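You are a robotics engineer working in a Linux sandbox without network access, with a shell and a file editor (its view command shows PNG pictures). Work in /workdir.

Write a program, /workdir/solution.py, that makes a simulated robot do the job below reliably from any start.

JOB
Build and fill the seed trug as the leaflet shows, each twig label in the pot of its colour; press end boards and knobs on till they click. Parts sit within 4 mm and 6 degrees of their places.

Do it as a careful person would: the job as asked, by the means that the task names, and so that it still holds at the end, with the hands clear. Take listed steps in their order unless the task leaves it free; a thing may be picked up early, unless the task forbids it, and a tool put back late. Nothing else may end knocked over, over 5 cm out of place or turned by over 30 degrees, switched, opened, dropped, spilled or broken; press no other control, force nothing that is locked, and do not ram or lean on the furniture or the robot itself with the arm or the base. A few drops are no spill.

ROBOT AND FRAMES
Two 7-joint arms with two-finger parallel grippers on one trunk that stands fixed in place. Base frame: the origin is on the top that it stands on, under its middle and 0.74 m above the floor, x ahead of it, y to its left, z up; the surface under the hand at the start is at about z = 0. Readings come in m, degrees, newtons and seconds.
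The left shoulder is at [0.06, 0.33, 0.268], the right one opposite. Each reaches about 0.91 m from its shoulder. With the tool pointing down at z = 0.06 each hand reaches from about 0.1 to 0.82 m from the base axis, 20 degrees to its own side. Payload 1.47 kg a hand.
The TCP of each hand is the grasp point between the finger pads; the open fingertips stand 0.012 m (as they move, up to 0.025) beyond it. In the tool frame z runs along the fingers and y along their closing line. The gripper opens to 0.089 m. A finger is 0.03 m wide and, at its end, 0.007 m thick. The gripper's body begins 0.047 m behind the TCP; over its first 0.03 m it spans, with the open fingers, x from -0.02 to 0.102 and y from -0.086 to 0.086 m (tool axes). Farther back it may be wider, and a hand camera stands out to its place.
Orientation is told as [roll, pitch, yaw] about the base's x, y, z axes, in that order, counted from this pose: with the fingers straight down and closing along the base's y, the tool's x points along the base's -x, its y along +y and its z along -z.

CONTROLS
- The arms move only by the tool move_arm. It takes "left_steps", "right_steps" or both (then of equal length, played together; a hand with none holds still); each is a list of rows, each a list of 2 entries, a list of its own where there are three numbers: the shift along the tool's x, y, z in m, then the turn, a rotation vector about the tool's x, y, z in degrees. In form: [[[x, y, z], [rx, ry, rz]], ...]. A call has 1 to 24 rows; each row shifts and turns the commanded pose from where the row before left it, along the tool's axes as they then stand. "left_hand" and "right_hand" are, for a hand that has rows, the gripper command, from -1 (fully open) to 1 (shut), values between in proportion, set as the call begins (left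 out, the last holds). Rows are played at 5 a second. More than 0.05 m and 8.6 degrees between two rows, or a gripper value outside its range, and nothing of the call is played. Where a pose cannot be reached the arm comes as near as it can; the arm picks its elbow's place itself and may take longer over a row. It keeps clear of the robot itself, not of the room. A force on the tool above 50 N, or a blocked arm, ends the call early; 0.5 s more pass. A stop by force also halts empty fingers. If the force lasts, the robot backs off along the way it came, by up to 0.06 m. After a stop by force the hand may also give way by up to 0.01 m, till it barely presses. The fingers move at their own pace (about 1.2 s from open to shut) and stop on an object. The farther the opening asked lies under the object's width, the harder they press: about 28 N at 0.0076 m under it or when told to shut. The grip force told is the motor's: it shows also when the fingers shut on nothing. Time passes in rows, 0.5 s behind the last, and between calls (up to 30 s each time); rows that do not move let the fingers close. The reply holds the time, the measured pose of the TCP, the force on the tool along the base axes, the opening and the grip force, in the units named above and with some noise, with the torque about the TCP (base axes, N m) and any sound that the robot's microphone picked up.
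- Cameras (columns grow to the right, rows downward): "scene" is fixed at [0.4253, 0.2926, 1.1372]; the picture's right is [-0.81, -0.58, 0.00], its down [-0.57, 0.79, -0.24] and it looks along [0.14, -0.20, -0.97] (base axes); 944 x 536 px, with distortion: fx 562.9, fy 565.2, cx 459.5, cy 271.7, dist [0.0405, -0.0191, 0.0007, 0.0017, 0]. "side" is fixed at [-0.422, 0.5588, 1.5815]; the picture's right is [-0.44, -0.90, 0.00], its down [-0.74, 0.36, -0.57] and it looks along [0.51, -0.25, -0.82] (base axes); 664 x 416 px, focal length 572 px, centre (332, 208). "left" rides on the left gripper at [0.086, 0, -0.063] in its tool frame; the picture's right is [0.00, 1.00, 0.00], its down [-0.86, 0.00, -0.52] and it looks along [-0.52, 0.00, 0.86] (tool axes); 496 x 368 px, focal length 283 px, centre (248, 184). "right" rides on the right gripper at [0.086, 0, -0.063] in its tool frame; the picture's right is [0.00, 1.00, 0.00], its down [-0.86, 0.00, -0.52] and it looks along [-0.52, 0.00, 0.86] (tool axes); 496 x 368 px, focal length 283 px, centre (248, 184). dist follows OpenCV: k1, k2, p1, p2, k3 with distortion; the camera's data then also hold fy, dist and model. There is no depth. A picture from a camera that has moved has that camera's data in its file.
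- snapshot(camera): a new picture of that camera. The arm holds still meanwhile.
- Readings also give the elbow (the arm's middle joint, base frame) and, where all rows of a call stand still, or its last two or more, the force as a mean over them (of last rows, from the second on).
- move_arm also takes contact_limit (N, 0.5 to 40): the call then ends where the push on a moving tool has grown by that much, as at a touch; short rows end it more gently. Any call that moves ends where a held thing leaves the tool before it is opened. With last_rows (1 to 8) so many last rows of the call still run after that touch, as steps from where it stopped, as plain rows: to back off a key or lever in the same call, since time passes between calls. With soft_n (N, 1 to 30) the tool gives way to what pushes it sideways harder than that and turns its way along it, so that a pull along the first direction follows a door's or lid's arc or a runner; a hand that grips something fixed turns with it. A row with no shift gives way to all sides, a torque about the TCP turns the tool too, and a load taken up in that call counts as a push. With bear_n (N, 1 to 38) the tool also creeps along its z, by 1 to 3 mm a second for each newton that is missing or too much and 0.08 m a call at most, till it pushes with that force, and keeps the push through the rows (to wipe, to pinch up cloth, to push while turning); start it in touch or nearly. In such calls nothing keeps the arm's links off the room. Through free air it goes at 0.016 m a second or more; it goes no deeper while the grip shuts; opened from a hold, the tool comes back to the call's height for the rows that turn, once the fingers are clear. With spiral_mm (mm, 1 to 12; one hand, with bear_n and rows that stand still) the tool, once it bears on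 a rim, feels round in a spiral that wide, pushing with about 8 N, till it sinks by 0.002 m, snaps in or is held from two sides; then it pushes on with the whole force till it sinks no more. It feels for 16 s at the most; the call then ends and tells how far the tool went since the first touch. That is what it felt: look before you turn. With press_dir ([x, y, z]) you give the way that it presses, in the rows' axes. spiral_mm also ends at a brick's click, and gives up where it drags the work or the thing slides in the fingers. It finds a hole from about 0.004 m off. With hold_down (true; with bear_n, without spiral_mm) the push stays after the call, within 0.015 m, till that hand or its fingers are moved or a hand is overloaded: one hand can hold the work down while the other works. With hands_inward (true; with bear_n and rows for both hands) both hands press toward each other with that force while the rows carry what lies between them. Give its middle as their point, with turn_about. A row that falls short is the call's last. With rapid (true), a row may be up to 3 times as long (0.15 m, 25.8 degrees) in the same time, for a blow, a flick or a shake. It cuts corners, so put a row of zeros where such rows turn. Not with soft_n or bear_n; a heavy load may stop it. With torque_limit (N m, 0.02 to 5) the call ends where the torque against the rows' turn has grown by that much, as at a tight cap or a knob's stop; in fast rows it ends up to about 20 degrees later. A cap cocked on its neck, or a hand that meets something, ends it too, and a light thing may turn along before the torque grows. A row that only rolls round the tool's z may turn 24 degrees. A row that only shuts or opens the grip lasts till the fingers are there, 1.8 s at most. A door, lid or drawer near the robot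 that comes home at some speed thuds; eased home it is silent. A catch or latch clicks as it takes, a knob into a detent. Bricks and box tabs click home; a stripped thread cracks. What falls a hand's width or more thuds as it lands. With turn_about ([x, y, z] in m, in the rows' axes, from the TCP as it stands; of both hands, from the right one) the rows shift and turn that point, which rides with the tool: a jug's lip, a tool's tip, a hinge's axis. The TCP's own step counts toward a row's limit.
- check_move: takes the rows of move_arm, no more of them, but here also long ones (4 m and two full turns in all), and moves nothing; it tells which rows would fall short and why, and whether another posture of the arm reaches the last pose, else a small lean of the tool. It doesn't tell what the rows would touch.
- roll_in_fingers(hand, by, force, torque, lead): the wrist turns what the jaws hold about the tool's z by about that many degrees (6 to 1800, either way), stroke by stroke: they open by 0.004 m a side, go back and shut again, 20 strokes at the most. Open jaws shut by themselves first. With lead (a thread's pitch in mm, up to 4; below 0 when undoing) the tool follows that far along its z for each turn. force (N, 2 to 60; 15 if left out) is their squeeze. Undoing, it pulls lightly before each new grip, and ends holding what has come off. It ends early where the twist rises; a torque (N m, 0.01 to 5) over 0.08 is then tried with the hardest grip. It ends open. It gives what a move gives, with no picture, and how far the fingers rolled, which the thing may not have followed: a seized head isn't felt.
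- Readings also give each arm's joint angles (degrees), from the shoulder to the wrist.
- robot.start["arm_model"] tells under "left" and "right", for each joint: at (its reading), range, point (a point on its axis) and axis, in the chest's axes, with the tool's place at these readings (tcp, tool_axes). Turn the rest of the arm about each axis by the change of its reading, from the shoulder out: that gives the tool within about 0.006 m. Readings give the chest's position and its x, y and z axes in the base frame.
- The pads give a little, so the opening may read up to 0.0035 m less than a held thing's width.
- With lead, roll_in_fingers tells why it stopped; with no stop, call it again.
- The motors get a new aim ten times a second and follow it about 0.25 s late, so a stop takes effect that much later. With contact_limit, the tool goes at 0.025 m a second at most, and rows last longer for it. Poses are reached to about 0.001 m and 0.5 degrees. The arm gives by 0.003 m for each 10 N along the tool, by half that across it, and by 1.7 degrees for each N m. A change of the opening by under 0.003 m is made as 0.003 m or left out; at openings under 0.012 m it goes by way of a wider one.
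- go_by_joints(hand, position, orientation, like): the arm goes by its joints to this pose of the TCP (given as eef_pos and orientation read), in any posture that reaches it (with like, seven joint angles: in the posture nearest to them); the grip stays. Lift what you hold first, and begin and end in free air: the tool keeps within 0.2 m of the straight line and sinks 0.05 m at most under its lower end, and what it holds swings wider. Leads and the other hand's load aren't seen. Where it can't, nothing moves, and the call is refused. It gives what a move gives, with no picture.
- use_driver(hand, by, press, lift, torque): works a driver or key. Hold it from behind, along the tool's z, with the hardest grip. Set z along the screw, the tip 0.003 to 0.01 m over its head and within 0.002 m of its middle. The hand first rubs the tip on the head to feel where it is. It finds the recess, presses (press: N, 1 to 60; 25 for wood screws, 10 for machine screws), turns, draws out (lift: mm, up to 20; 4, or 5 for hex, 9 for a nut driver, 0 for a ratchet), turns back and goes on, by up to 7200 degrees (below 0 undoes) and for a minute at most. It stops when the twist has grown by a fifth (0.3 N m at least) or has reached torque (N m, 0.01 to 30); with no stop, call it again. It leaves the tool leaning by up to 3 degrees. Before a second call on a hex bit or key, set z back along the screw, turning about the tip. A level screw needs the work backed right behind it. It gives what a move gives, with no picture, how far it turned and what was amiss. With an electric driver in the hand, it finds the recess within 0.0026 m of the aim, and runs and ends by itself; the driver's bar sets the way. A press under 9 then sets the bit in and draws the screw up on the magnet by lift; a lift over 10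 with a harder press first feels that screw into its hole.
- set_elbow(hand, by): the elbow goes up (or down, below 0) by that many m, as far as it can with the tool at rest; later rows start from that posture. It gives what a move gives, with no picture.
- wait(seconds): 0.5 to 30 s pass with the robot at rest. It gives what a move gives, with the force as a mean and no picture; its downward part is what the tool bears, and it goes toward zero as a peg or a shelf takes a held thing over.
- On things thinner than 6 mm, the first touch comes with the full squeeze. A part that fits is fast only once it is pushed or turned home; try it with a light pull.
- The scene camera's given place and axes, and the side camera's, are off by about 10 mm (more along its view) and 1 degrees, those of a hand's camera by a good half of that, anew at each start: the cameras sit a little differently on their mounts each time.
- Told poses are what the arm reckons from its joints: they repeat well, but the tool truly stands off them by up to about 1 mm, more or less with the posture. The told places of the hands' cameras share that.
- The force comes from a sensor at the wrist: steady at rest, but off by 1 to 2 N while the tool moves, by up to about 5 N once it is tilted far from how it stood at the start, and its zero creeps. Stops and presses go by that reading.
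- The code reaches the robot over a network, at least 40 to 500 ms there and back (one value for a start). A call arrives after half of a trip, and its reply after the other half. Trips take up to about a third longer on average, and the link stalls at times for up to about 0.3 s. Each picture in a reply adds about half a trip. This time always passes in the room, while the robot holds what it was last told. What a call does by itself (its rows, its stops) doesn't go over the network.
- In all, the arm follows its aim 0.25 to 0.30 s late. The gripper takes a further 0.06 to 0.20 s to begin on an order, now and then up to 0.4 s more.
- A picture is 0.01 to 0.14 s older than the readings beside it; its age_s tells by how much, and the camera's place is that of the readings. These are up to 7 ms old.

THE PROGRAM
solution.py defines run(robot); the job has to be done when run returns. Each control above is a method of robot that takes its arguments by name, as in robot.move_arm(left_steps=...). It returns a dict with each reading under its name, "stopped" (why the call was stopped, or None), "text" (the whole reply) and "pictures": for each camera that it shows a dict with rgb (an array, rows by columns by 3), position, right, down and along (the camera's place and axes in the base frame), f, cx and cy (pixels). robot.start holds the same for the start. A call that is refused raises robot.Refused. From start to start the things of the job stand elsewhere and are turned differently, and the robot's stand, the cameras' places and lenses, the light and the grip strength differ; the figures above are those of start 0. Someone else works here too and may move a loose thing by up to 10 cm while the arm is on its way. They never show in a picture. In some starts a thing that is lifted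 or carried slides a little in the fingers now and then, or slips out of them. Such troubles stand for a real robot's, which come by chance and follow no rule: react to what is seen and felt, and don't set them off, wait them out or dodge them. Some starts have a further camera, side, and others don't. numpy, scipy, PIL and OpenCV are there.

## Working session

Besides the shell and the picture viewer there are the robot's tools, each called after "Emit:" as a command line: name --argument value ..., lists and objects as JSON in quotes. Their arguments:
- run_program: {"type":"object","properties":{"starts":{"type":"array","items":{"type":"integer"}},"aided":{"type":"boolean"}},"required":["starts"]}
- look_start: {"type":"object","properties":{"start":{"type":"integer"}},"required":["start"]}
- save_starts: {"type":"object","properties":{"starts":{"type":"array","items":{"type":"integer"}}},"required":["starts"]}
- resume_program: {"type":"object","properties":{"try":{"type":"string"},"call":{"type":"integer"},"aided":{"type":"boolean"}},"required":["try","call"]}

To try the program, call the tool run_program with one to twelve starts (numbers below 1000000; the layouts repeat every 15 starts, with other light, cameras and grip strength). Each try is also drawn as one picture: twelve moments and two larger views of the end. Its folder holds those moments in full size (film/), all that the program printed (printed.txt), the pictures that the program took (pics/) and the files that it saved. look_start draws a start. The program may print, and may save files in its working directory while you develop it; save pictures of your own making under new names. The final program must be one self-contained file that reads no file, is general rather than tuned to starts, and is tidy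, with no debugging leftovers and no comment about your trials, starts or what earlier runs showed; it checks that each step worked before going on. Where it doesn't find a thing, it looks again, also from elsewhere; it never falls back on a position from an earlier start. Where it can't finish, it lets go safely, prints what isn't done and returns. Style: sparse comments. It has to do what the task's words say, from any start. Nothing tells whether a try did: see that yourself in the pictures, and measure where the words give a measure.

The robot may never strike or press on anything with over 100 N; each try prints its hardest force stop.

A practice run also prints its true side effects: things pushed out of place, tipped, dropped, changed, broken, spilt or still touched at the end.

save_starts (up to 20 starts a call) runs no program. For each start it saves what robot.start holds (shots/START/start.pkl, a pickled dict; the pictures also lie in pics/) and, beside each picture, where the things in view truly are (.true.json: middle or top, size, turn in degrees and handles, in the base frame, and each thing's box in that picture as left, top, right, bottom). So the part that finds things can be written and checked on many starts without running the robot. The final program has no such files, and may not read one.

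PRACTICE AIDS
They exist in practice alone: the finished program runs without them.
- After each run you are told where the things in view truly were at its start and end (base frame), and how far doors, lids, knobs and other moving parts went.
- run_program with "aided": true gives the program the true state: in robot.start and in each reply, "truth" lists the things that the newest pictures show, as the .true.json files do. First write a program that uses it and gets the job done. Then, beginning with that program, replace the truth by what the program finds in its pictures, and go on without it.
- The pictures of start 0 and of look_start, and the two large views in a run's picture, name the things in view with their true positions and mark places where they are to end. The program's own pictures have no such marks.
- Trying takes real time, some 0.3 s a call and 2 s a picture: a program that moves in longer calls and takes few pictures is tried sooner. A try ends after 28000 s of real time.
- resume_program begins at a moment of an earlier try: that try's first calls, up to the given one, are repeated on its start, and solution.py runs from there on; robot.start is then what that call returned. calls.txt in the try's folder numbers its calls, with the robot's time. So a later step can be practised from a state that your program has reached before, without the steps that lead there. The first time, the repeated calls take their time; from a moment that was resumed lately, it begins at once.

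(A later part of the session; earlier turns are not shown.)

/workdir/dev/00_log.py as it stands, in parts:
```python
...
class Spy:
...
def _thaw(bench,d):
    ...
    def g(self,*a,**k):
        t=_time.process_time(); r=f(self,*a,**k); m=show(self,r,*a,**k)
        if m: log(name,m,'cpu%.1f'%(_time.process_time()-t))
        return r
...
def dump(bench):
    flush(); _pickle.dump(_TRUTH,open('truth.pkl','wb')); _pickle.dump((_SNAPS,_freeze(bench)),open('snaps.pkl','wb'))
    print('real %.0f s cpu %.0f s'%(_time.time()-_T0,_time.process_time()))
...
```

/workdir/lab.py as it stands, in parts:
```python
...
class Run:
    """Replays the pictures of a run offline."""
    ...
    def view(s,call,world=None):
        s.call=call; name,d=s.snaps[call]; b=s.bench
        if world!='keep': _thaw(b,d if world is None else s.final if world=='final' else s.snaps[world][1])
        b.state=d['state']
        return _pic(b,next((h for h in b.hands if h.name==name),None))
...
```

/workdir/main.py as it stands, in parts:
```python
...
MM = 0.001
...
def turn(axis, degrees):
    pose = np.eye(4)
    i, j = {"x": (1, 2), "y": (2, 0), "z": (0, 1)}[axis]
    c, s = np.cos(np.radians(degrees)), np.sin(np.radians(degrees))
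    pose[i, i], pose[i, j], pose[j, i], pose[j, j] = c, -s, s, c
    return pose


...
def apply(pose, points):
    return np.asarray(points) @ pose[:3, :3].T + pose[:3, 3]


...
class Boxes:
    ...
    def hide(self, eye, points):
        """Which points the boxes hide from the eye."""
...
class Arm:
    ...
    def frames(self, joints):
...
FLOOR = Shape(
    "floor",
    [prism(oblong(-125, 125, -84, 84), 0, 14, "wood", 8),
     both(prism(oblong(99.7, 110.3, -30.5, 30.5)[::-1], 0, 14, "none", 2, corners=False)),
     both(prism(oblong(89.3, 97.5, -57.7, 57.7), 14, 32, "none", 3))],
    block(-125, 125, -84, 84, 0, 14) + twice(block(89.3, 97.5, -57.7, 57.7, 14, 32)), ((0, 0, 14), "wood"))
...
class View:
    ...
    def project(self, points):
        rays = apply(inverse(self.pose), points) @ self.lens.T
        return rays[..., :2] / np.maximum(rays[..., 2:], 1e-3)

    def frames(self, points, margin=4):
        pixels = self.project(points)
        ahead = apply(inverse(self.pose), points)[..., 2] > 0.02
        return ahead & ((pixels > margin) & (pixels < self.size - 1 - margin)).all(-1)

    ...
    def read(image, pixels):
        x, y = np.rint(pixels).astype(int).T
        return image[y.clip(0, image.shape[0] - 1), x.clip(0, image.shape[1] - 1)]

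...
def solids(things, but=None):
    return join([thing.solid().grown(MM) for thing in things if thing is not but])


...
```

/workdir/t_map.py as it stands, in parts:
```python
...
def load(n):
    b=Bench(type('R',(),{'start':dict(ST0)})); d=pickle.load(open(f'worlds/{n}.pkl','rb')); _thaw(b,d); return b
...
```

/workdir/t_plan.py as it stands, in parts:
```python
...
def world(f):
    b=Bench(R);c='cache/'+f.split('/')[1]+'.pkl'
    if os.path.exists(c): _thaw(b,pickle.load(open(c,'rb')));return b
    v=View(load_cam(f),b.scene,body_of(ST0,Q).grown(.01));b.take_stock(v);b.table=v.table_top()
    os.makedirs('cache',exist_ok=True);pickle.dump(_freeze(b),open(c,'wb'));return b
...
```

```bash
cd /workdir && cat > t_gr.py <<'EOF'
from lab import *
out={}
for d in sorted(glob.glob('runs/0[23]*_start*')):
    n=int(d.split('start')[1])
    try:
        r=Run(os.path.basename(d)); W=pickle.load(open(d+'/world.pkl','rb'))
    except Exception as e: continue
    if n in out or min(r.calls)>20: continue
    F=next(t[1] for t in W['things'] if t[0]=='floor')
    if n%15 in (0,7,14): F=F@turn('z',180)
    u,v=np.meshgrid(np.arange(-70,71,4)*MM,np.arange(-80,80.1,1)*MM)
    pts=apply(F,np.stack([u,v,0*u+.014],-1)).reshape(-1,3)
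    P=[]
    for c in [c for c in r.calls if r.snaps[c][0]!='scene'][1:7]:
        _thaw(r.bench,W); vw=r.view(c,'keep')
        ok=vw.frames(pts)&~(vw.body+solids([t for t in r.bench.things if t.shape is not FLOOR])).hide(vw.eye,pts)
        if ok.mean()<.7: continue
        L=vw.read(vw.logs,vw.project(pts)); L[~ok]=np.nan
        P.append(np.nanmedian(L.reshape(161,-1,3),1))
    out[n]=np.array(P)
pickle.dump(out,open('cache/grain.pkl','wb'))
print({n:len(p) for n,p in out.items()})
EOF
python3 t_gr.py 2>&1 | tail -3
cat > t_gr2.py <<'EOF'
import pickle,numpy as np
from scipy.ndimage import gaussian_filter1d as g
D=pickle.load(open('cache/grain.pkl','rb'))
for name,f in (('warm',lambda p:p[...,0]-p[...,2]),('dark',lambda p:-p.mean(-1))):
    A={n:np.nanmedian(f(p),0) for n,p in D.items() if len(p)}
    A={n:a-g(a,10,mode='nearest') for n,a in A.items()}
    S=np.array([(a-a[::-1])[80:] for a in A.values()])
    m=np.median(S,0); print(name); print(np.round(m*1000).astype(int).tolist()); print(np.round(S.std(0)*1000).astype(int).tolist())
    print(np.sort([np.corrcoef(s,m)[0,1] for s in S]).round(2))
EOF
python3 t_gr2.py
```

```text
/workdir/t_gr.py:19: RuntimeWarning: All-NaN slice encountered
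  P.append(np.nanmedian(L.reshape(161,-1,3),1))
{30: 6, 31: 6, 33: 6, 34: 6, 35: 6, 36: 6, 37: 6, 38: 6, 39: 6, 40: 6, 41: 6, 42: 6, 43: 6, 44: 6, 0: 6, 1: 6, 10: 6, 32: 6, 4: 6, 6: 6, 9: 6, 45: 6, 46: 6, 47: 6, 48: 6, 50: 6, 51: 6, 53: 6, 55: 6, 56: 6, 57: 6, 11: 6, 13: 6, 3: 6, 61: 6, 62: 6, 63: 6, 65: 6, 67: 6, 68: 6, 70: 6, 72: 6, 73: 6, 74: 6}
warm
[0, 4, 7, 10, 9, 10, 15, 22, 18, 3, -9, -12, -14, -27, -44, -47, -21, 10, 30, 33, 25, 21, 14, 5, 8, 8, -8, -37, -51, -60, -66, -60, -50, -37, -23, -17, -12, 8, 30, 46, 54, 42, 23, 1, -27, -41, -48, -20, 26, 52, 44, 27, 21, 26, 37, 46, 50, 39, 25, 6, -11, -24, -28, -28, -29, -21, 3, 32, 49, 59, 52, 23, -6, -22, -29, -30, -22, -17, -25, -26, -12]
[0, 5, 5, 6, 7, 10, 11, 9, 6, 6, 7, 7, 6, 6, 7, 8, 4, 7, 10, 9, 9, 6, 8, 9, 7, 9, 7, 8, 6, 7, 9, 8, 10, 9, 10, 8, 10, 8, 5, 9, 10, 9, 6, 6, 9, 10, 14, 10, 11, 13, 11, 8, 11, 11, 9, 9, 8, 8, 8, 8, 10, 10, 6, 6, 7, 6, 9, 10, 10, 11, 11, 8, 7, 7, 6, 7, 5, 8, 8, 6, 6]
[0.83 0.94 0.95 0.95 0.95 0.96 0.96 0.96 0.96 0.96 0.97 0.97 0.97 0.97
 0.97 0.97 0.97 0.97 0.97 0.97 0.97 0.97 0.97 0.97 0.97 0.98 0.98 0.98
 0.98 0.98 0.98 0.98 0.98 0.98 0.98 0.98 0.98 0.98 0.98 0.98 0.98 0.99
 0.99 0.99]
dark
[0, 2, 9, 17, 14, 4, 13, 31, 22, 3, -12, -8, -6, -27, -57, -66, -39, 5, 36, 36, 21, 17, 12, 5, 12, 17, -6, -41, -54, -62, -64, -55, -38, -25, -15, -11, -6, 12, 35, 48, 52, 44, 24, -5, -31, -52, -53, -25, 24, 60, 47, 17, 4, 20, 41, 62, 62, 45, 26, 8, -16, -29, -31, -28, -32, -26, -3, 36, 59, 70, 64, 27, -6, -23, -33, -33, -23, -18, -27, -32, -13]
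[0, 7, 6, 8, 11, 16, 18, 16, 9, 8, 11, 10, 10, 9, 8, 10, 8, 11, 16, 16, 15, 11, 14, 15, 11, 12, 10, 12, 11, 11, 13, 14, 14, 14, 12, 12, 13, 14, 14, 12, 12, 12, 8, 8, 10, 12, 15, 15, 14, 16, 13, 12, 12, 11, 9, 10, 11, 9, 13, 12, 11, 13, 10, 12, 9, 10, 12, 16, 17, 17, 19, 16, 11, 10, 10, 8, 8, 11, 12, 12, 10]
[0.57 0.79 0.82 0.9  0.91 0.91 0.91 0.92 0.93 0.93 0.94 0.95 0.95 0.95
 0.96 0.96 0.96 0.96 0.96 0.96 0.96 0.96 0.97 0.97 0.97 0.97 0.97 0.97
 0.97 0.97 0.97 0.97 0.97 0.97 0.98 0.98 0.98 0.98 0.98 0.98 0.98 0.98
 0.99 0.99]
```

```bash
cd /workdir && grep -n "SAY" runs/035_start70/log.txt; grep -n "plan_for.*label" runs/035_start70/log.txt; cat L.sh; cat tr.py
```

```text
505:421 plan_for red label left tilt 0 cost 0.2 (221.3 -24.2 4.7 y174.4 l0.1)  cpu0.6
539:449 plan_for yellow label left tilt 0 cost 0.7 (103.3 -12.4 4.8 y174.4 l0.1)  cpu0.8
573:476 plan_for blue label left tilt 0 cost 0.2 (302.3 -31.9 4.5 y174.4 l0.1)  cpu0.6
603:502 plan_for blue label right tilt 90 cost 13.3 (425.9 -45.0 4.5 y94.1 l90.0) VIA (302.3 -31.9 4.5 y174.4 l0.1) cpu6.5
627:523 plan_for blue label right tilt 90 cost 14.2 (425.8 -41.3 4.5 y93.9 l90.0) VIA (302.3 -31.9 4.5 y174.4 l0.1) cpu7.7
662:555 plan_for blue label right tilt 90 cost 11.2 (425.3 -38.7 4.5 y94.2 l90.0) VIA (380.0 0.0 4.5 y90.0 l90.0) cpu7.4
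695:582 plan_for blue label left tilt 75 cost 8.4 (380.0 0.0 4.5 y-180.0 l90.0)  cpu1.1
737:617 plan_for purple label left tilt 0 cost 0.5 (143.1 -16.2 4.8 y174.4 l0.1)  cpu0.8
772:644 plan_for white label left tilt 0 cost 0.2 (182.5 -19.9 4.8 y174.4 l0.1)  cpu0.7
813:678 plan_for green label left tilt 0 cost 0.1 (263.0 -28.2 4.7 y174.4 l0.1)  cpu0.8
#!/bin/bash
# L.sh RUN from to [width]
awk -v a=$2 -v b=$3 '($1>=a && $1<=b)' runs/$1*/log.txt | sed -E 's/ cpu[0-9.]+//; s/\(the readings are.*//; s/; the commanded.*//; s/stopped in row [0-9]+ \([a-z]+ hand\): //; s/ +\. +/ /; s/, /,/g; s/ +/ /g' | { if [ -z "$Q" ]; then sed -E 's/q \[[^]]*\] ?//'; else cat; fi; } | cut -c1-${4:-170}
"""tr.py RUN name from to : true poses of a thing as they changed"""
import sys,glob,pickle
T=pickle.load(open(glob.glob(f'runs/{sys.argv[1]}*')[0]+'/truth.pkl','rb')); seen=set()
for c in sorted(T):
    if int(sys.argv[3])<=c<=int(sys.argv[4]):
        for t in T[c]:
            k=str(t[1:])
            if sys.argv[2] in t[0] and k not in seen: seen.add(k); print(c,k,end='; ')
print()
```

```bash
cd /workdir && grep -H "robot's body" runs/0[23]*/log.txt | sed -e 's/F \[[^]]*\]//' | cut -c1-330
```

```text
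runs/023_start32/log.txt:677   . move l 10 conta=4 t1347 [212.2, -305.6, 75.5]  w39.1 q [89, 45, -3, 118, 30, -44, -8]  left hand out of reach, approached as far as the arm can: row 4 (row 4: the arm would meet the robot's body; short by 0.004 m and 0.0 degrees)
runs/023_start32/log.txt:679   . move l 18 conta=3 t1348 [212.2, -305.6, 75.5]  w39.1 q [89, 45, -3, 118, 30, -44, -8]  left hand out of reach, approached as far as the arm can: row 2 (row 2: the arm would meet the robot's body; short by 0.004 m and 0.0 degrees)
runs/023_start32/log.txt:682   . move l 10 conta=4 t1353 [211.0, -305.6, 75.5]  w39.1 q [90, 45, -3, 118, 31, -44, -9]  left hand out of reach, approached as far as the arm can: row 4 (row 4: the arm would meet the robot's body; short by 0.004 m and 0.0 degrees)
runs/023_start32/log.txt:684   . move l 18 conta=3 t1354 [211.0, -305.6, 75.5]  w39.1 q [90, 45, -3, 118, 31, -44, -9]  left hand out of reach, approached as far as the arm can: row 2 (row 2: the arm would meet the robot's body; short by 0.004 m and 0.0 degrees)
runs/023_start32/log.txt:687   . move l 10 conta=4 t1359 [211.4, -305.6, 75.0]  w39.1 q [89, 45, -3, 118, 30, -44, -8]  left hand out of reach, approached as far as the arm can: row 4 (row 4: the arm would meet the robot's body; short by 0.004 m and 0.0 degrees)
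runs/023_start32/log.txt:689   . move l 18 conta=3 t1360 [211.5, -305.6, 75.0]  w39.1 q [89, 45, -3, 118, 30, -44, -8]  left hand out of reach, approached as far as the arm can: row 2 (row 2: the arm would meet the robot's body; short by 0.004 m and 0.0 degrees)
runs/023_start32/log.txt:692   . move l 10 conta=4 t1365 [211.9, -305.9, 75.6]  w39.1 q [89, 45, -3, 118, 31, -44, -8]  left hand out of reach, approached as far as the arm can: row 4 (row 4: the arm would meet the robot's body; short by 0.004 m and 0.0 degrees)
runs/023_start32/log.txt:694   . move l 18 conta=3 t1367 [211.9, -305.9, 75.6]  w39.1 q [89, 45, -3, 118, 31, -44, -8]  left hand out of reach, approached as far as the arm can: row 2 (row 2: the arm would meet the robot's body; short by 0.004 m and 0.0 degrees)
runs/023_start32/log.txt:697   . move l 10 conta=4 t1371 [211.7, -305.9, 75.1]  w39.1 q [89, 45, -3, 118, 30, -44, -8]  left hand out of reach, approached as far as the arm can: row 4 (row 4: the arm would meet the robot's body; short by 0.004 m and 0.0 degrees)
runs/023_start32/log.txt:699   . move l 18 conta=3 t1373 [211.7, -305.9, 75.1]  w39.1 q [89, 45, -3, 118, 30, -44, -8]  left hand out of reach, approached as far as the arm can: row 2 (row 2: the arm would meet the robot's body; short by 0.004 m and 0.0 degrees)
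runs/023_start32/log.txt:702   . move l 10 conta=4 t1377 [211.0, -305.8, 75.5]  w39.1 q [89, 45, -3, 118, 31, -44, -8]  left hand out of reach, approached as far as the arm can: row 4 (row 4: the arm would meet the robot's body; short by 0.004 m and 0.0 degrees)
runs/023_start32/log.txt:704   . move l 18 conta=3 t1379 [211.0, -305.8, 75.5]  w39.1 q [89, 45, -3, 118, 31, -44, -8]  left hand out of reach, approached as far as the arm can: row 2 (row 2: the arm would meet the robot's body; short by 0.004 m and 0.0 degrees)
runs/023_start32/log.txt:707   . move l 10 conta=4 t1383 [211.9, -306.1, 75.4]  w39.1 q [89, 45, -3, 118, 31, -44, -8]  left hand out of reach, approached as far as the arm can: row 4 (row 4: the arm would meet the robot's body; short by 0.004 m and 0.0 degrees)
runs/023_start32/log.txt:709   . move l 18 conta=3 t1385 [211.9, -306.1, 75.4]  w39.1 q [89, 45, -3, 118, 31, -44, -8]  left hand out of reach, approached as far as the arm can: row 2 (row 2: the arm would meet the robot's body; short by 0.004 m and 0.0 degrees)
runs/023_start32/log.txt:712   . move l 10 conta=4 t1389 [211.7, -305.8, 74.8]  w39.1 q [89, 45, -2, 118, 30, -44, -8]  left hand out of reach, approached as far as the arm can: row 4 (row 4: the arm would meet the robot's body; short by 0.004 m and 0.0 degrees)
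runs/023_start32/log.txt:714   . move l 18 conta=3 t1391 [211.7, -305.8, 74.8]  w39.1 q [89, 45, -2, 118, 30, -44, -8]  left hand out of reach, approached as far as the arm can: row 2 (row 2: the arm would meet the robot's body; short by 0.004 m and 0.0 degrees)
runs/023_start32/log.txt:717   . move l 10 conta=4 t1395 [211.5, -305.5, 75.0]  w39.1 q [89, 45, -2, 118, 30, -44, -8]  left hand out of reach, approached as far as the arm can: row 4 (row 4: the arm would meet the robot's body; short by 0.004 m and 0.0 degrees)
runs/023_start32/log.txt:719   . move l 18 conta=3 t1397 [211.5, -305.5, 75.0]  w39.1 q [89, 45, -2, 118, 30, -44, -8]  left hand out of reach, approached as far as the arm can: row 2 (row 2: the arm would meet the robot's body; short by 0.004 m and 0.0 degrees)
runs/023_start32/log.txt:722   . move l 10 conta=4 t1402 [211.2, -305.6, 75.1]  w39.1 q [89, 45, -2, 118, 30, -44, -8]  left hand out of reach, approached as far as the arm can: row 4 (row 4: the arm would meet the robot's body; short by 0.004 m and 0.0 degrees)
runs/023_start32/log.txt:724   . move l 18 conta=3 t1403 [211.2, -305.6, 75.1]  w39.1 q [89, 45, -2, 118, 30, -44, -8]  left hand out of reach, approached as far as the arm can: row 2 (row 2: the arm would meet the robot's body; short by 0.004 m and 0.0 degrees)
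runs/023_start32/log.txt:727   . move l 10 conta=4 t1408 [211.5, -305.6, 75.2]  w39.1 q [89, 45, -3, 118, 31, -44, -8]  left hand out of reach, approached as far as the arm can: row 4 (row 4: the arm would meet the robot's body; short by 0.004 m and 0.0 degrees)
runs/023_start32/log.txt:729   . move l 18 conta=3 t1409 [211.5, -305.6, 75.2]  w39.1 q [89, 45, -3, 118, 31, -44, -8]  left hand out of reach, approached as far as the arm can: row 2 (row 2: the arm would meet the robot's body; short by 0.004 m and 0.0 degrees)
runs/023_start32/log.txt:732   . move l 10 conta=4 t1414 [211.9, -305.7, 75.3]  w39.1 q [89, 45, -2, 118, 30, -44, -8]  left hand out of reach, approached as far as the arm can: row 4 (row 4: the arm would meet the robot's body; short by 0.004 m and 0.0 degrees)
runs/023_start32/log.txt:734   . move l 18 conta=3 t1415 [212.0, -305.7, 75.4]  w39.1 q [89, 45, -2, 118, 30, -44, -8]  left hand out of reach, approached as far as the arm can: row 2 (row 2: the arm would meet the robot's body; short by 0.004 m and 0.0 degrees)
runs/023_start32/log.txt:737   . move l 10 conta=4 t1420 [211.6, -305.9, 75.0]  w39.1 q [89, 45, -3, 118, 31, -44, -8]  left hand out of reach, approached as far as the arm can: row 4 (row 4: the arm would meet the robot's body; short by 0.004 m and 0.0 degrees)
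runs/023_start32/log.txt:739   . move l 18 conta=3 t1421 [211.6, -305.9, 75.1]  w39.1 q [89, 45, -3, 118, 31, -44, -8]  left hand out of reach, approached as far as the arm can: row 2 (row 2: the arm would meet the robot's body; short by 0.004 m and 0.0 degrees)
runs/023_start32/log.txt:742   . move l 10 conta=4 t1426 [211.1, -305.5, 75.6]  w39.1 q [89, 45, -2, 118, 30, -44, -8]  left hand out of reach, approached as far as the arm can: row 4 (row 4: the arm would meet the robot's body; short by 0.004 m and 0.0 degrees)
runs/023_start32/log.txt:744   . move l 18 conta=3 t1428 [211.1, -305.5, 75.6]  w39.1 q [89, 45, -2, 118, 30, -44, -8]  left hand out of reach, approached as far as the arm can: row 2 (row 2: the arm would meet the robot's body; short by 0.004 m and 0.0 degrees)
runs/023_start32/log.txt:747   . move l 10 conta=4 t1432 [212.0, -305.8, 75.2]  w39.1 q [89, 45, -3, 118, 31, -44, -8]  left hand out of reach, approached as far as the arm can: row 4 (row 4: the arm would meet the robot's body; short by 0.004 m and 0.0 degrees)
runs/023_start32/log.txt:749   . move l 18 conta=3 t1434 [212.0, -305.8, 75.2]  w39.1 q [89, 45, -3, 118, 31, -44, -8]  left hand out of reach, approached as far as the arm can: row 2 (row 2: the arm would meet the robot's body; short by 0.004 m and 0.0 degrees)
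runs/024_start32/log.txt: 10   . move r 10 conta=4 t1326 [215.0, -335.4, 73.9]  w39.6 q [-74, 34, 2, 150, -145, -56, -2]  right hand out of reach, approached as far as the arm can: row 4 (row 4: the arm would meet the robot's body; short by 0.004 m and 0.0 degrees)
runs/024_start32/log.txt: 12   . move r 18 conta=3 t1328 [215.0, -335.4, 73.9]  w39.6 q [-74, 34, 2, 150, -145, -56, -2]  right hand out of reach, approached as far as the arm can: row 2 (row 2: the arm would meet the robot's body; short by 0.004 m and 0.0 degrees)
runs/024_start32/log.txt: 24   . move l 10 conta=4 t1352 [211.6, -304.9, 75.1]  w39.1 q [74, 33, 4, 110, -145, 27, 154]  left hand out of reach, approached as far as the arm can: row 4 (row 4: the arm would meet the robot's body; short by 0.004 m and 0.0 degrees)
runs/024_start32/log.txt: 26   . move l 18 conta=3 t1353 [211.7, -304.9, 75.1]  w39.1 q [74, 33, 4, 110, -145, 27, 154]  left hand out of reach, approached as far as the arm can: row 2 (row 2: the arm would meet the robot's body; short by 0.004 m and 0.0 degrees)
runs/024_start32/log.txt: 34   . move l 10 conta=4 t1369 [212.0, -306.1, 73.2]  w39.1 q [85, 45, -1, 119, 22, -45, -6]  left hand out of reach, approached as far as the arm can: row 4 (row 4: the arm would meet the robot's body; short by 0.004 m and 0.0 degrees)
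runs/024_start32/log.txt: 36   . move l 18 conta=3 t1371 [212.0, -306.0, 73.2]  w39.1 q [85, 45, -1, 119, 22, -45, -6]  left hand out of reach, approached as far as the arm can: row 2 (row 2: the arm would meet the robot's body; short by 0.004 m and 0.0 degrees)
runs/024_start32/log.txt: 39   . move l 10 conta=4 t1375 [213.1, -305.6, 73.7]  w39.1 q [85, 44, -1, 119, 23, -44, -7]  left hand out of reach, approached as far as the arm can: row 4 (row 4: the arm would meet the robot's body; short by 0.004 m and 0.0 degrees)
runs/024_start32/log.txt: 41   . move l 18 conta=3 t1377 [213.1, -305.7, 73.7]  w39.1 q [85, 44, -1, 119, 23, -44, -7]  left hand out of reach, approached as far as the arm can: row 2 (row 2: the arm would meet the robot's body; short by 0.004 m and 0.0 degrees)
runs/024_start32/log.txt: 52   . move l 8  t1398 [200.6, -278.5, 98.4]  w39.1 q [83, 27, 2, 116, -115, 37, 142]  left hand out of reach, approached as far as the arm can: row 4 (row 4: the arm would meet the robot's body; short by 0.01 m and 0.0 degrees)
runs/024_start32/log.txt: 64   . move r 10 conta=4 t1441 [212.5, -305.8, 68.5]  w39.6 q [80, 24, 0, 157, 142, -49, 1]  right hand out of reach, approached as far as the arm can: row 6 (row 6: the arm would meet the robot's body; short by 0.004 m and 0.0 degrees)
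runs/024_start32/log.txt: 66   . move r 16 conta=3 t1442 [212.5, -305.8, 68.5]  w39.6 q [80, 24, 0, 157, 142, -49, 1]  right hand out of reach, approached as far as the arm can: row 2 (row 2: the arm would meet the robot's body; short by 0.005 m and 0.0 degrees)
runs/024_start32/log.txt: 79   . move l 10 conta=4 t1475 [212.1, -307.2, 68.9]  w39.1 q [80, 35, -5, 103, -131, 11, 143]  left hand out of reach, approached as far as the arm can: row 5 (row 5: the arm would meet the robot's body; short by 0.003 m and 0.0 degrees)
runs/024_start32/log.txt: 81   . move l 16 conta=3 t1477 [212.0, -307.2, 67.9]  w39.1 q [80, 35, -5, 103, -131, 11, 143]  left hand out of reach, approached as far as the arm can: row 2 (row 2: the arm would meet the robot's body; short by 0.005 m and 0.0 degrees)
runs/024_start32/log.txt: 93   . move r 10 conta=4 t1503 [215.3, -332.9, 68.8]  w39.6 q [-72, 24, 0, 157, -141, -49, -1]  right hand out of reach, approached as far as the arm can: row 5 (row 5: the arm would meet the robot's body; short by 0.004 m and 0.0 degrees)
runs/024_start32/log.txt: 95   . move r 16 conta=3 t1504 [215.0, -332.9, 68.0]  w39.6 q [-72, 24, 0, 157, -141, -49, -2]  right hand out of reach, approached as far as the arm can: row 2 (row 2: the arm would meet the robot's body; short by 0.005 m and 0.0 degrees)
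runs/024_start32/log.txt:108   . move l 10 conta=4 t1531 [211.4, -305.5, 76.2]  w39.1 q [76, 33, 4, 110, -137, 29, 150]  left hand out of reach, approached as far as the arm can: row 2 (row 2: the arm would meet the robot's body; short by 0.003 m and 0.0 degrees)
runs/024_start32/log.txt:110   . move l 18 conta=3 t1533 [211.4, -305.3, 76.0]  w39.1 q [76, 33, 4, 110, -137, 29, 150]  left hand out of reach, approached as far as the arm can: row 2 (row 2: the arm would meet the robot's body; short by 0.005 m and 0.0 degrees)
runs/024_start32/log.txt:119   . move r 11  t1568 [211.4, -342.2, 83.9]  w39.6 q [-81, 32, 1, 154, -144, -56, -4]  right hand out of reach, approached as far as the arm can: row 9 (row 9: the arm would meet the robot's body; short by 0.01 m and 0.0 degrees)
runs/024_start32/log.txt:120   . move r 4 conta=4 t1569 [212.4, -341.1, 82.9]  w39.6 q [-81, 32, 1, 154, -144, -55, -4]  right hand out of reach, approached as far as the arm can: row 1 (row 1: the arm would meet the robot's body; short by 0.003 m and 0.0 degrees)
runs/024_start32/log.txt:121   . move r 4 conta=4 t1570 [212.4, -341.3, 82.9]  w39.6 q [-81, 32, 1, 154, -144, -55, -4]  right hand out of reach, approached as far as the arm can: row 1 (row 1: the arm would meet the robot's body; short by 0.004 m and 0.0 degrees)
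runs/024_start32/log.txt:123   . move r 5  t1573 [212.3, -341.2, 82.9]  w39.6 q [-81, 32, 1, 154, -144, -55, -4]  right hand out of reach, approached as far as the arm can: row 1 (row 1: the arm would meet the robot's body; short by 0.003 m and 3.0 degrees)
runs/024_start32/log.txt:124   . move r 5 conta=4 t1574 [212.3, -341.2, 82.9]  w39.6 q [-81, 32, 1, 154, -144, -55, -4]  right hand out of reach, approached as far as the arm can: row 2 (row 2: the arm would meet the robot's body; short by 0.005 m and 4.0 degrees)
runs/024_start32/log.txt:125   . move r 5 conta=4 t1575 [212.3, -341.2, 82.9]  w39.6 q [-81, 32, 1, 154, -144, -55, -4]  right hand out of reach, approached as far as the arm can: row 2 (row 2: the arm would meet the robot's body; short by 0.005 m and 4.0 degrees)
runs/024_start32/log.txt:135   . move l 8  t1598 [203.2, -286.7, 93.4]  w39.1 q [81, 29, 2, 115, -122, 34, 144]  left hand out of reach, approached as far as the arm can: row 5 (row 5: the arm would meet the robot's body; short by 0.013 m and 0.0 degrees)
runs/024_start32/log.txt:137   . move l 5  t1601 [203.4, -286.3, 92.3]  w39.1 q [81, 29, 2, 115, -123, 34, 144]  left hand out of reach, approached as far as the arm can: row 1 (row 1: the arm would meet the robot's body; short by 0.008 m and 1.0 degrees)
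runs/024_start32/log.txt:148   . move r 10 conta=4 t1626 [216.4, -332.8, 66.9]  w39.6 q [-71, 26, 2, 155, -143, -49, 0]  right hand out of reach, approached as far as the arm can: row 6 (row 6: the arm would meet the robot's body; short by 0.004 m and 0.0 degrees)
runs/024_start32/log.txt:150   . move r 16 conta=3 t1628 [216.4, -332.7, 66.9]  w39.6 q [-71, 26, 2, 155, -143, -49, 0]  right hand out of reach, approached as far as the arm can: row 2 (row 2: the arm would meet the robot's body; short by 0.004 m and 0.0 degrees)
runs/024_start32/log.txt:153   . move r 6  t1647 [207.4, -332.1, 93.0]  w39.6 q [-71, 23, 2, 154, -147, -55, 0]  right hand out of reach, approached as far as the arm can: row 3 (row 3: the arm would meet the robot's body; short by 0.007 m and 2.0 degrees)
runs/024_start32/log.txt:164   . move r 10 conta=4 t1668 [212.0, -307.2, 68.8]  w39.6 q [82, 23, 2, 160, 140, -48, 3]  right hand out of reach, approached as far as the arm can: row 5 (row 5: the arm would meet the robot's body; short by 0.004 m and 0.0 degrees)
runs/024_start32/log.txt:166   . move r 16 conta=3 t1669 [212.1, -307.2, 68.9]  w39.6 q [82, 23, 2, 160, 140, -48, 3]  right hand out of reach, approached as far as the arm can: row 2 (row 2: the arm would meet the robot's body; short by 0.005 m and 0.0 degrees)
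runs/027_start32/log.txt:  9   . move l 9 conta=4 t1320 [212.9, -306.9, 66.9]  w28.1 q [95, 41, -10, 117, 32, -27, -7]  left hand out of reach, approached as far as the arm can: row 5 (row 5: the arm would meet the robot's body; short by 0.004 m and 0.0 degrees)
runs/027_start32/log.txt: 11   . move l 16 conta=3 t1322 [212.8, -306.7, 66.6]  w28.1 q [95, 41, -10, 117, 32, -27, -7]  left hand out of reach, approached as far as the arm can: row 2 (row 2: the arm would meet the robot's body; short by 0.004 m and 0.0 degrees)
runs/027_start32/log.txt: 15   . move l 9 conta=4 t1329 [210.7, -306.7, 75.1]  w28.1 q [89, 45, -3, 118, 30, -44, -8]  left hand out of reach, approached as far as the arm can: row 4 (row 4: the arm would meet the robot's body; short by 0.005 m and 0.0 degrees)
runs/027_start32/log.txt: 17   . move l 18 conta=3 t1330 [210.7, -306.6, 75.1]  w28.1 q [89, 45, -3, 118, 30, -44, -8]  left hand out of reach, approached as far as the arm can: row 2 (row 2: the arm would meet the robot's body; short by 0.004 m and 0.0 degrees)
runs/027_start32/log.txt: 21   . move l 10 conta=4 t1337 [213.2, -305.2, 73.0]  w39.1 q [85, 44, -1, 120, 22, -44, -6]  left hand out of reach, approached as far as the arm can: row 4 (row 4: the arm would meet the robot's body; short by 0.004 m and 0.0 degrees)
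runs/027_start32/log.txt: 23   . move l 18 conta=3 t1338 [213.2, -305.2, 73.0]  w39.1 q [85, 44, -1, 120, 22, -44, -6]  left hand out of reach, approached as far as the arm can: row 2 (row 2: the arm would meet the robot's body; short by 0.004 m and 0.0 degrees)
runs/027_start32/log.txt: 28   . move l 9 conta=4 t1346 [213.1, -306.6, 66.2]  w28.3 q [94, 41, -10, 117, 32, -28, -7]  left hand out of reach, approached as far as the arm can: row 5 (row 5: the arm would meet the robot's body; short by 0.004 m and 0.0 degrees)
runs/027_start32/log.txt: 30   . move l 16 conta=3 t1348 [212.6, -306.8, 66.6]  w28.3 q [94, 41, -10, 117, 32, -28, -7]  left hand out of reach, approached as far as the arm can: row 2 (row 2: the arm would meet the robot's body; short by 0.004 m and 0.0 degrees)
runs/030_start47/log.txt:637   . move l 9 conta=4 t1286 [211.9, -303.7, 71.1]  w28.1 q [87, 45, -1, 118, 28, -45, -8]  left hand out of reach, approached as far as the arm can: row 4 (row 4: the arm would meet the robot's body; short by 0.005 m and 0.0 degrees)
runs/030_start47/log.txt:639   . move l 17 conta=3 t1287 [211.9, -303.7, 71.2]  w28.1 q [87, 45, -1, 118, 28, -45, -8]  left hand out of reach, approached as far as the arm can: row 2 (row 2: the arm would meet the robot's body; short by 0.005 m and 0.0 degrees)
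runs/030_start47/log.txt:643   . move l 9 conta=4 t1294 [212.6, -306.8, 66.5]  w28.1 q [95, 41, -11, 117, 30, -27, -6]  left hand out of reach, approached as far as the arm can: row 5 (row 5: the arm would meet the robot's body; short by 0.003 m and 0.0 degrees)
runs/030_start47/log.txt:645   . move l 16 conta=3 t1296 [212.6, -306.8, 65.6]  w28.1 q [95, 41, -11, 117, 30, -27, -6]  left hand out of reach, approached as far as the arm can: row 2 (row 2: the arm would meet the robot's body; short by 0.004 m and 0.0 degrees)
runs/030_start47/log.txt:649   . move l 9 conta=4 t1302 [212.0, -305.4, 72.7]  w28.1 q [88, 45, -3, 118, 27, -45, -6]  left hand out of reach, approached as far as the arm can: row 4 (row 4: the arm would meet the robot's body; short by 0.005 m and 0.0 degrees)
runs/030_start47/log.txt:651   . move l 18 conta=3 t1304 [212.0, -305.4, 72.8]  w28.1 q [88, 45, -3, 118, 27, -45, -6]  left hand out of reach, approached as far as the arm can: row 2 (row 2: the arm would meet the robot's body; short by 0.004 m and 0.0 degrees)
runs/030_start47/log.txt:655   . move l 9 conta=4 t1311 [212.2, -306.0, 65.8]  w28.1 q [94, 41, -10, 118, 30, -28, -6]  left hand out of reach, approached as far as the arm can: row 5 (row 5: the arm would meet the robot's body; short by 0.004 m and 0.0 degrees)
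runs/030_start47/log.txt:657   . move l 16 conta=3 t1312 [212.2, -306.0, 65.7]  w28.1 q [94, 41, -10, 118, 30, -28, -6]  left hand out of reach, approached as far as the arm can: row 2 (row 2: the arm would meet the robot's body; short by 0.004 m and 0.0 degrees)
runs/030_start47/log.txt:670   . move r 9 conta=4 t1340 [213.7, -335.8, 72.1]  w28.5 q [-74, 35, 1, 150, -145, -55, -3]  right hand out of reach, approached as far as the arm can: row 4 (row 4: the arm would meet the robot's body; short by 0.005 m and 0.0 degrees)
runs/030_start47/log.txt:672   . move r 17 conta=3 t1342 [213.7, -335.8, 72.1]  w28.5 q [-74, 35, 1, 150, -145, -55, -3]  right hand out of reach, approached as far as the arm can: row 2 (row 2: the arm would meet the robot's body; short by 0.005 m and 0.0 degrees)
runs/035_start62/log.txt: 48   . move r 9 conta=4 t130 [214.6, -334.0, 65.5]  w28.3 q [-71, 26, 2, 155, -143, -49, 0]  right hand out of reach, approached as far as the arm can: row 6 (row 6: the arm would meet the robot's body; short by 0.005 m and 0.0 degrees)
runs/035_start62/log.txt: 50   . move r 16 conta=3 t132 [214.5, -333.9, 65.6]  w28.3 q [-71, 26, 2, 155, -143, -49, 0]  right hand out of reach, approached as far as the arm can: row 2 (row 2: the arm would meet the robot's body; short by 0.004 m and 0.0 degrees)
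runs/035_start62/log.txt: 63   . move l 9 conta=4 t160 [212.8, -306.6, 64.7]  w28.1 q [94, 41, -10, 117, 30, -28, -7]  left hand out of reach, approached as far as the arm can: row 6 (row 6: the arm would meet the robot's body; short by 0.004 m and 0.0 degrees)
runs/035_start62/log.txt: 65   . move l 16 conta=3 t162 [212.8, -306.5, 64.4]  w28.1 q [94, 41, -10, 117, 30, -28, -7]  left hand out of reach, approached as far as the arm can: row 2 (row 2: the arm would meet the robot's body; short by 0.004 m and 0.0 degrees)
runs/035_start62/log.txt: 70   . move l 14 conta=3 t169 [213.7, -306.4, 55.0]  w28.1 q [92, 43, -8, 117, 28, -29, -6]  left hand out of reach, approached as far as the arm can: row 2 (row 2: the arm would meet the robot's body; short by 0.003 m and 0.0 degrees)
runs/035_start62/log.txt: 83   . move r 9 conta=4 t220 [213.0, -306.2, 64.6]  w28.3 q [80, 25, 0, 157, 142, -48, 2]  right hand out of reach, approached as far as the arm can: row 6 (row 6: the arm would meet the robot's body; short by 0.005 m and 0.0 degrees)
runs/035_start62/log.txt: 85   . move r 16 conta=3 t222 [213.0, -306.3, 64.7]  w28.3 q [80, 25, 0, 157, 142, -48, 2]  right hand out of reach, approached as far as the arm can: row 2 (row 2: the arm would meet the robot's body; short by 0.004 m and 0.0 degrees)
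```

```bash
cd /workdir && Q=1 ./L.sh 035_start62 40 125 150 | grep -v "PIC\|go_b"; Q=1 ./L.sh 035_start70 500 570 150 | grep -v "go_b"; python3 tr.py 035_start70 "blue twig" 480 600
```

```text
 41 plan_for knob right tilt 50 cost 8.9 (219.3 -319.8 -0.0 y4.9 l0.0) 
 42 move r 1 right=0.36 t120 [224.2,-698.8,276.3] F [-0.2,-0.2,0.2] w28.3 q [-62,-6,-3,114,0,82,0] 
 47 find_again leaflet False (474.6 -310.1 -0.4 y-179.7 l0.0)
 48 move r 9 conta=4 t130 [214.6,-334.0,65.5] F [-0.4,-0.1,0.3] w28.3 q [-71,26,2,155,-143,-49,0] right hand out of reach,approached as far as the arm
 50 move r 16 conta=3 t132 [214.5,-333.9,65.6] F [-0.4,-0.1,0.4] w28.3 q [-71,26,2,155,-143,-49,0] right hand out of reach,approached as far as the ar
 51 move r 5 t134 [214.4,-334.0,78.5] F [-0.3,-0.1,0.5] w28.3 q [-71,22,1,156,-144,-51,2] 
 51 plan_for knob left tilt 50 cost 7.9 (219.0 -319.2 0.1 y4.9 l0.0) 
 52 move l 1 left_=0.36 t138 [224.2,697.9,276.3] F [0.1,0.2,0.0] w28.1 q [-63,-6,-3,114,0,82,0] 
 62 find_again leaflet False (475.8 -311.6 -0.4 y179.8 l0.0)
 63 move l 9 conta=4 t160 [212.8,-306.6,64.7] F [-0.1,-0.3,-0.2] w28.1 q [94,41,-10,117,30,-28,-7] left hand out of reach,approached as far as the arm
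 64 find_again leaflet False (475.8 -311.6 -0.4 y179.8 l0.0)
 65 move l 16 conta=3 t162 [212.8,-306.5,64.4] F [0.1,-0.2,-0.2] w28.1 q [94,41,-10,117,30,-28,-7] left hand out of reach,approached as far as the arm
 66 move l 5 t164 [212.7,-306.6,80.1] F [-0.1,-0.3,-0.3] w28.1 q [95,39,-11,118,31,-26,-8] 
 66 plan_for knob left tilt 50 cost 16.7 (219.4 -319.7 0.1 y4.9 l0.0) 
 67 find_again leaflet False (475.8 -311.6 -0.4 y179.8 l0.0)
 68 move l 9 conta=4 t168 [213.7,-306.5,55.8] F [0.0,-0.2,-0.1] w28.1 q [92,42,-9,117,28,-29,-6] 
 70 move l 14 conta=3 t169 [213.7,-306.4,55.0] F [0.1,-0.3,-0.2] w28.1 q [92,43,-8,117,28,-29,-6] left hand out of reach,approached as far as the arm 
 71 move l 6 t171 [213.5,-306.6,80.2] F [0.0,-0.4,-0.3] w28.1 q [94,39,-10,118,30,-26,-8] 
 71 plan_for knob left tilt 50 cost 8.7 (219.5 -319.6 0.1 y4.9 l0.0) 
 71 explore None
 71 route NONE
 71 plan_for knob right tilt 50 cost 9.3 (219.5 -319.6 0.1 y4.9 l0.0) 
 83 move r 9 conta=4 t220 [213.0,-306.2,64.6] F [0.1,-0.2,-0.1] w28.3 q [80,25,0,157,142,-48,2] right hand out of reach,approached as far as the arm c
 85 move r 16 conta=3 t222 [213.0,-306.3,64.7] F [0.1,-0.1,0.0] w28.3 q [80,25,0,157,142,-48,2] right hand out of reach,approached as far as the arm c
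 86 move r 5 t223 [212.9,-306.2,80.0] F [0.0,-0.1,0.0] w28.3 q [79,22,0,157,142,-51,-1] 
 86 plan_for knob left tilt 50 cost 14.1 (219.0 -319.3 0.1 y4.9 l0.0) 
 97 find_again leaflet False (475.8 -311.6 -0.4 y179.8 l0.0)
 98 move l 9 conta=4 t252 [213.6,-306.2,56.0] F [0.2,-0.4,-0.1] w28.1 q [86,42,-4,118,20,-30,-6] 
100 move l 14 conta=3 t256 [213.7,-306.1,29.8] F [0.2,-0.3,-0.2] w28.1 q [86,46,-4,117,21,-33,-5] 
101 move l 1 left_=1 t257 [213.7,-306.1,29.8] F [0.2,-0.2,-0.2] w20.0 q [86,46,-4,117,21,-33,-5] 
102 move l 9 t260 [214.2,-306.4,79.8] F [0.2,-0.4,-0.3] w20.0 q [88,38,-6,119,23,-28,-7] 
103 HELD knob slide [-0.0 -0.1 -0.3 | 0.0 -0.1 -0.0] sup [[1.0,18.0]]
110 move r 1 right=-1 t274 [224.2,-698.4,276.4] F [0.0,-0.2,0.4] w88.9 q [-62,-6,-3,114,0,82,0] 
115 HELD knob slide [0.5 -0.2 0.2 | 0.0 -0.1 0.0] sup [[1.0,16.0],[1.0,16.0]]
116 move l 12 conta=6 t285 [540.9,311.0,44.8] F [0.5,-0.4,-0.6] w20.0 q [-18,32,2,149,-39,-49,-2] 
118 HELD knob slide [0.3 -0.2 0.1 | 0.0 -0.1 -0.0] sup [[1.0,17.0],[1.0,16.0]]
119 move l 13 conta=5 t288 [541.3,310.3,30.0] F [0.4,-0.1,-0.1] w20.0 q [-18,36,2,148,-38,-52,-4] TOUCH
119 insert LEFT [0.6 0.5 -0.3 | 0.2 0.0 0.2]
120 move l 1 left_=0.36 t290 [541.3,310.2,29.9] F [0.6,-0.5,-0.5] w29.1 q [-18,36,2,148,-38,-52,-4] 
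121 move l 9 t292 [541.3,310.8,79.5] F [0.4,-0.5,-0.5] w29.1 q [-20,24,3,150,-44,-45,3] 
123 FITS knob True [0.6 0.3 0.2 | 1.2 -0.7 0.0]
123 plan_for end board right tilt 0 cost 1.0 (506.3 -109.4 17.9 y178.3 l0.2) 
124 move r 1 right=0.41 t295 [581.4,206.2,121.3] F [-0.2,-0.4,0.7] w26.0 q [28,55,12,66,46,52,82] 
502 PIC right
502 spot blue label n3 0.67 (425.9 -45.0 4.5 y-179.9 l90.0) None
502 plan_for blue label right tilt 90 cost 13.3 (425.9 -45.0 4.5 y94.1 l90.0) VIA (302.3 -31.9 4.5 y174.4 l0.1)
503 move r 1 right=0.46 t971 [443.2,-145.0,147.7] F [1.1,-0.2,-0.5] w24.0 q [18,-9,-1,147,53,35,79] 
505 PIC right
506 move r 16 conta=4 t978 [496.1,-47.9,42.5] F [0.4,0.2,-1.0] w24.0 q [27,23,3,122,18,31,11] 
507 PIC right
508 move r 9 conta=3 t980 [495.4,-44.3,29.8] F [0.8,0.2,-0.8] w24.0 q [27,25,4,122,18,29,11] 
509 move r 1 right=1 t982 [496.7,-44.3,32.0] F [1.1,-0.3,1.8] w0.0 q [27,25,4,121,19,30,10] 
510 move r 1 right=0.46 t983 [495.2,-44.4,30.0] F [0.4,0.3,-1.1] w24.0 q [27,25,4,121,18,30,11] 
511 move r 11 t986 [496.4,-58.3,98.9] F [0.3,0.0,-1.0] w24.0 q [26,16,2,121,16,39,12] 
512 move r 1 right=-1 t988 [496.3,-58.3,98.5] F [0.2,-0.1,-1.2] w88.8 q [26,16,2,122,16,39,12] 
514 PIC right
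516 PIC right
516 spot blue label n2 0.64 (425.3 -40.9 4.5 y-10.6 l90.0) None
523 PIC left
523 spot blue label n3 0.68 (425.8 -41.3 4.5 y-178.0 l90.0) None
523 plan_for blue label right tilt 90 cost 14.2 (425.8 -41.3 4.5 y93.9 l90.0) VIA (302.3 -31.9 4.5 y174.4 l0.1)
524 move r 1 right=0.46 t1028 [223.6,-698.5,276.3] F [0.3,0.2,-1.4] w23.6 q [-63,-6,-3,114,0,82,0] 
531 PIC right
532 move r 16 conta=4 t1045 [495.0,-44.4,42.3] F [0.8,0.0,-0.8] w23.6 q [27,23,4,122,18,31,12] 
533 PIC right
534 move r 9 conta=3 t1047 [495.0,-41.3,30.3] F [0.7,0.1,-1.0] w23.6 q [28,25,4,122,18,29,12] 
535 move r 1 right=1 t1049 [495.7,-41.1,32.2] F [0.1,-0.5,2.9] w0.0 q [28,25,4,121,18,29,12] 
536 move r 1 right=0.46 t1050 [495.3,-40.9,29.4] F [0.5,0.0,-1.0] w24.0 q [28,25,4,121,18,29,12] 
537 move r 11 t1053 [496.3,-55.3,99.5] F [0.5,0.2,-1.1] w24.0 q [27,16,2,122,15,39,13] 
538 move r 1 right=-1 t1055 [496.2,-55.3,99.2] F [0.4,0.2,-1.1] w88.8 q [27,16,3,122,15,39,13] 
540 PIC right
547 PIC left
547 spot blue label n2 0.70 (426.2 -38.7 4.5 y-174.0 l90.0) None
550 PIC right
550 spot blue label n3 0.71 (425.3 -38.7 4.5 y-175.8 l90.0) None
555 PIC scene
555 plan_for blue label right tilt 90 cost 11.2 (425.3 -38.7 4.5 y94.2 l90.0) VIA (380.0 0.0 4.5 y90.0 l90.0)
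556 move r 1 right=0.46 t1109 [223.8,-698.3,276.4] F [0.5,0.1,-1.2] w24.0 q [-62,-6,-4,114,0,82,0] 
560 PIC right
561 move r 15 conta=4 t1122 [444.4,-36.8,44.6] F [0.0,0.6,-0.7] w24.0 q [37,19,1,125,-1,35,34] 
562 PIC right
563 move r 11 conta=3 t1125 [445.0,-36.6,26.9] F [0.4,0.4,-0.7] w24.0 q [36,22,1,125,-1,34,34] 
564 move r 1 right=1 t1127 [445.1,-36.6,26.8] F [0.5,0.6,-0.8] w8.9 q [36,22,1,125,-1,34,34] 
565 move r 11 t1129 [445.3,-36.1,96.5] F [0.4,0.4,-0.8] w8.9 q [36,14,1,123,0,44,34] 
566 PIC right
566 HELD blue label slide [-1.5 0.1 3.7 | -0.0 3.8 -0.0] sup [[0.73,59.0]]
483 ([0.303, -0.031, 0.049], 174.0, 0); 489 ([0.303, -0.031, 0.118], 174.0, 1); 493 ([0.47, -0.041, 0.005], 94.0, 90); 514 ([0.469, -0.038, 0.004], 94.0, 90); 540 ([0.469, -0.035, 0.004], 94.0, 90); 566 ([0.469, -0.034, 0.074], 94.0, 90); 572 ([0.379, 0.045, 0.077], 179.0, 93); 575 ([0.38, 0.044, 0.02], 180.0, 91); 581 ([0.381, 0.045, 0.005], 180.0, 90); 596 ([0.381, 0.046, 0.075], -180.0, 90); 
```

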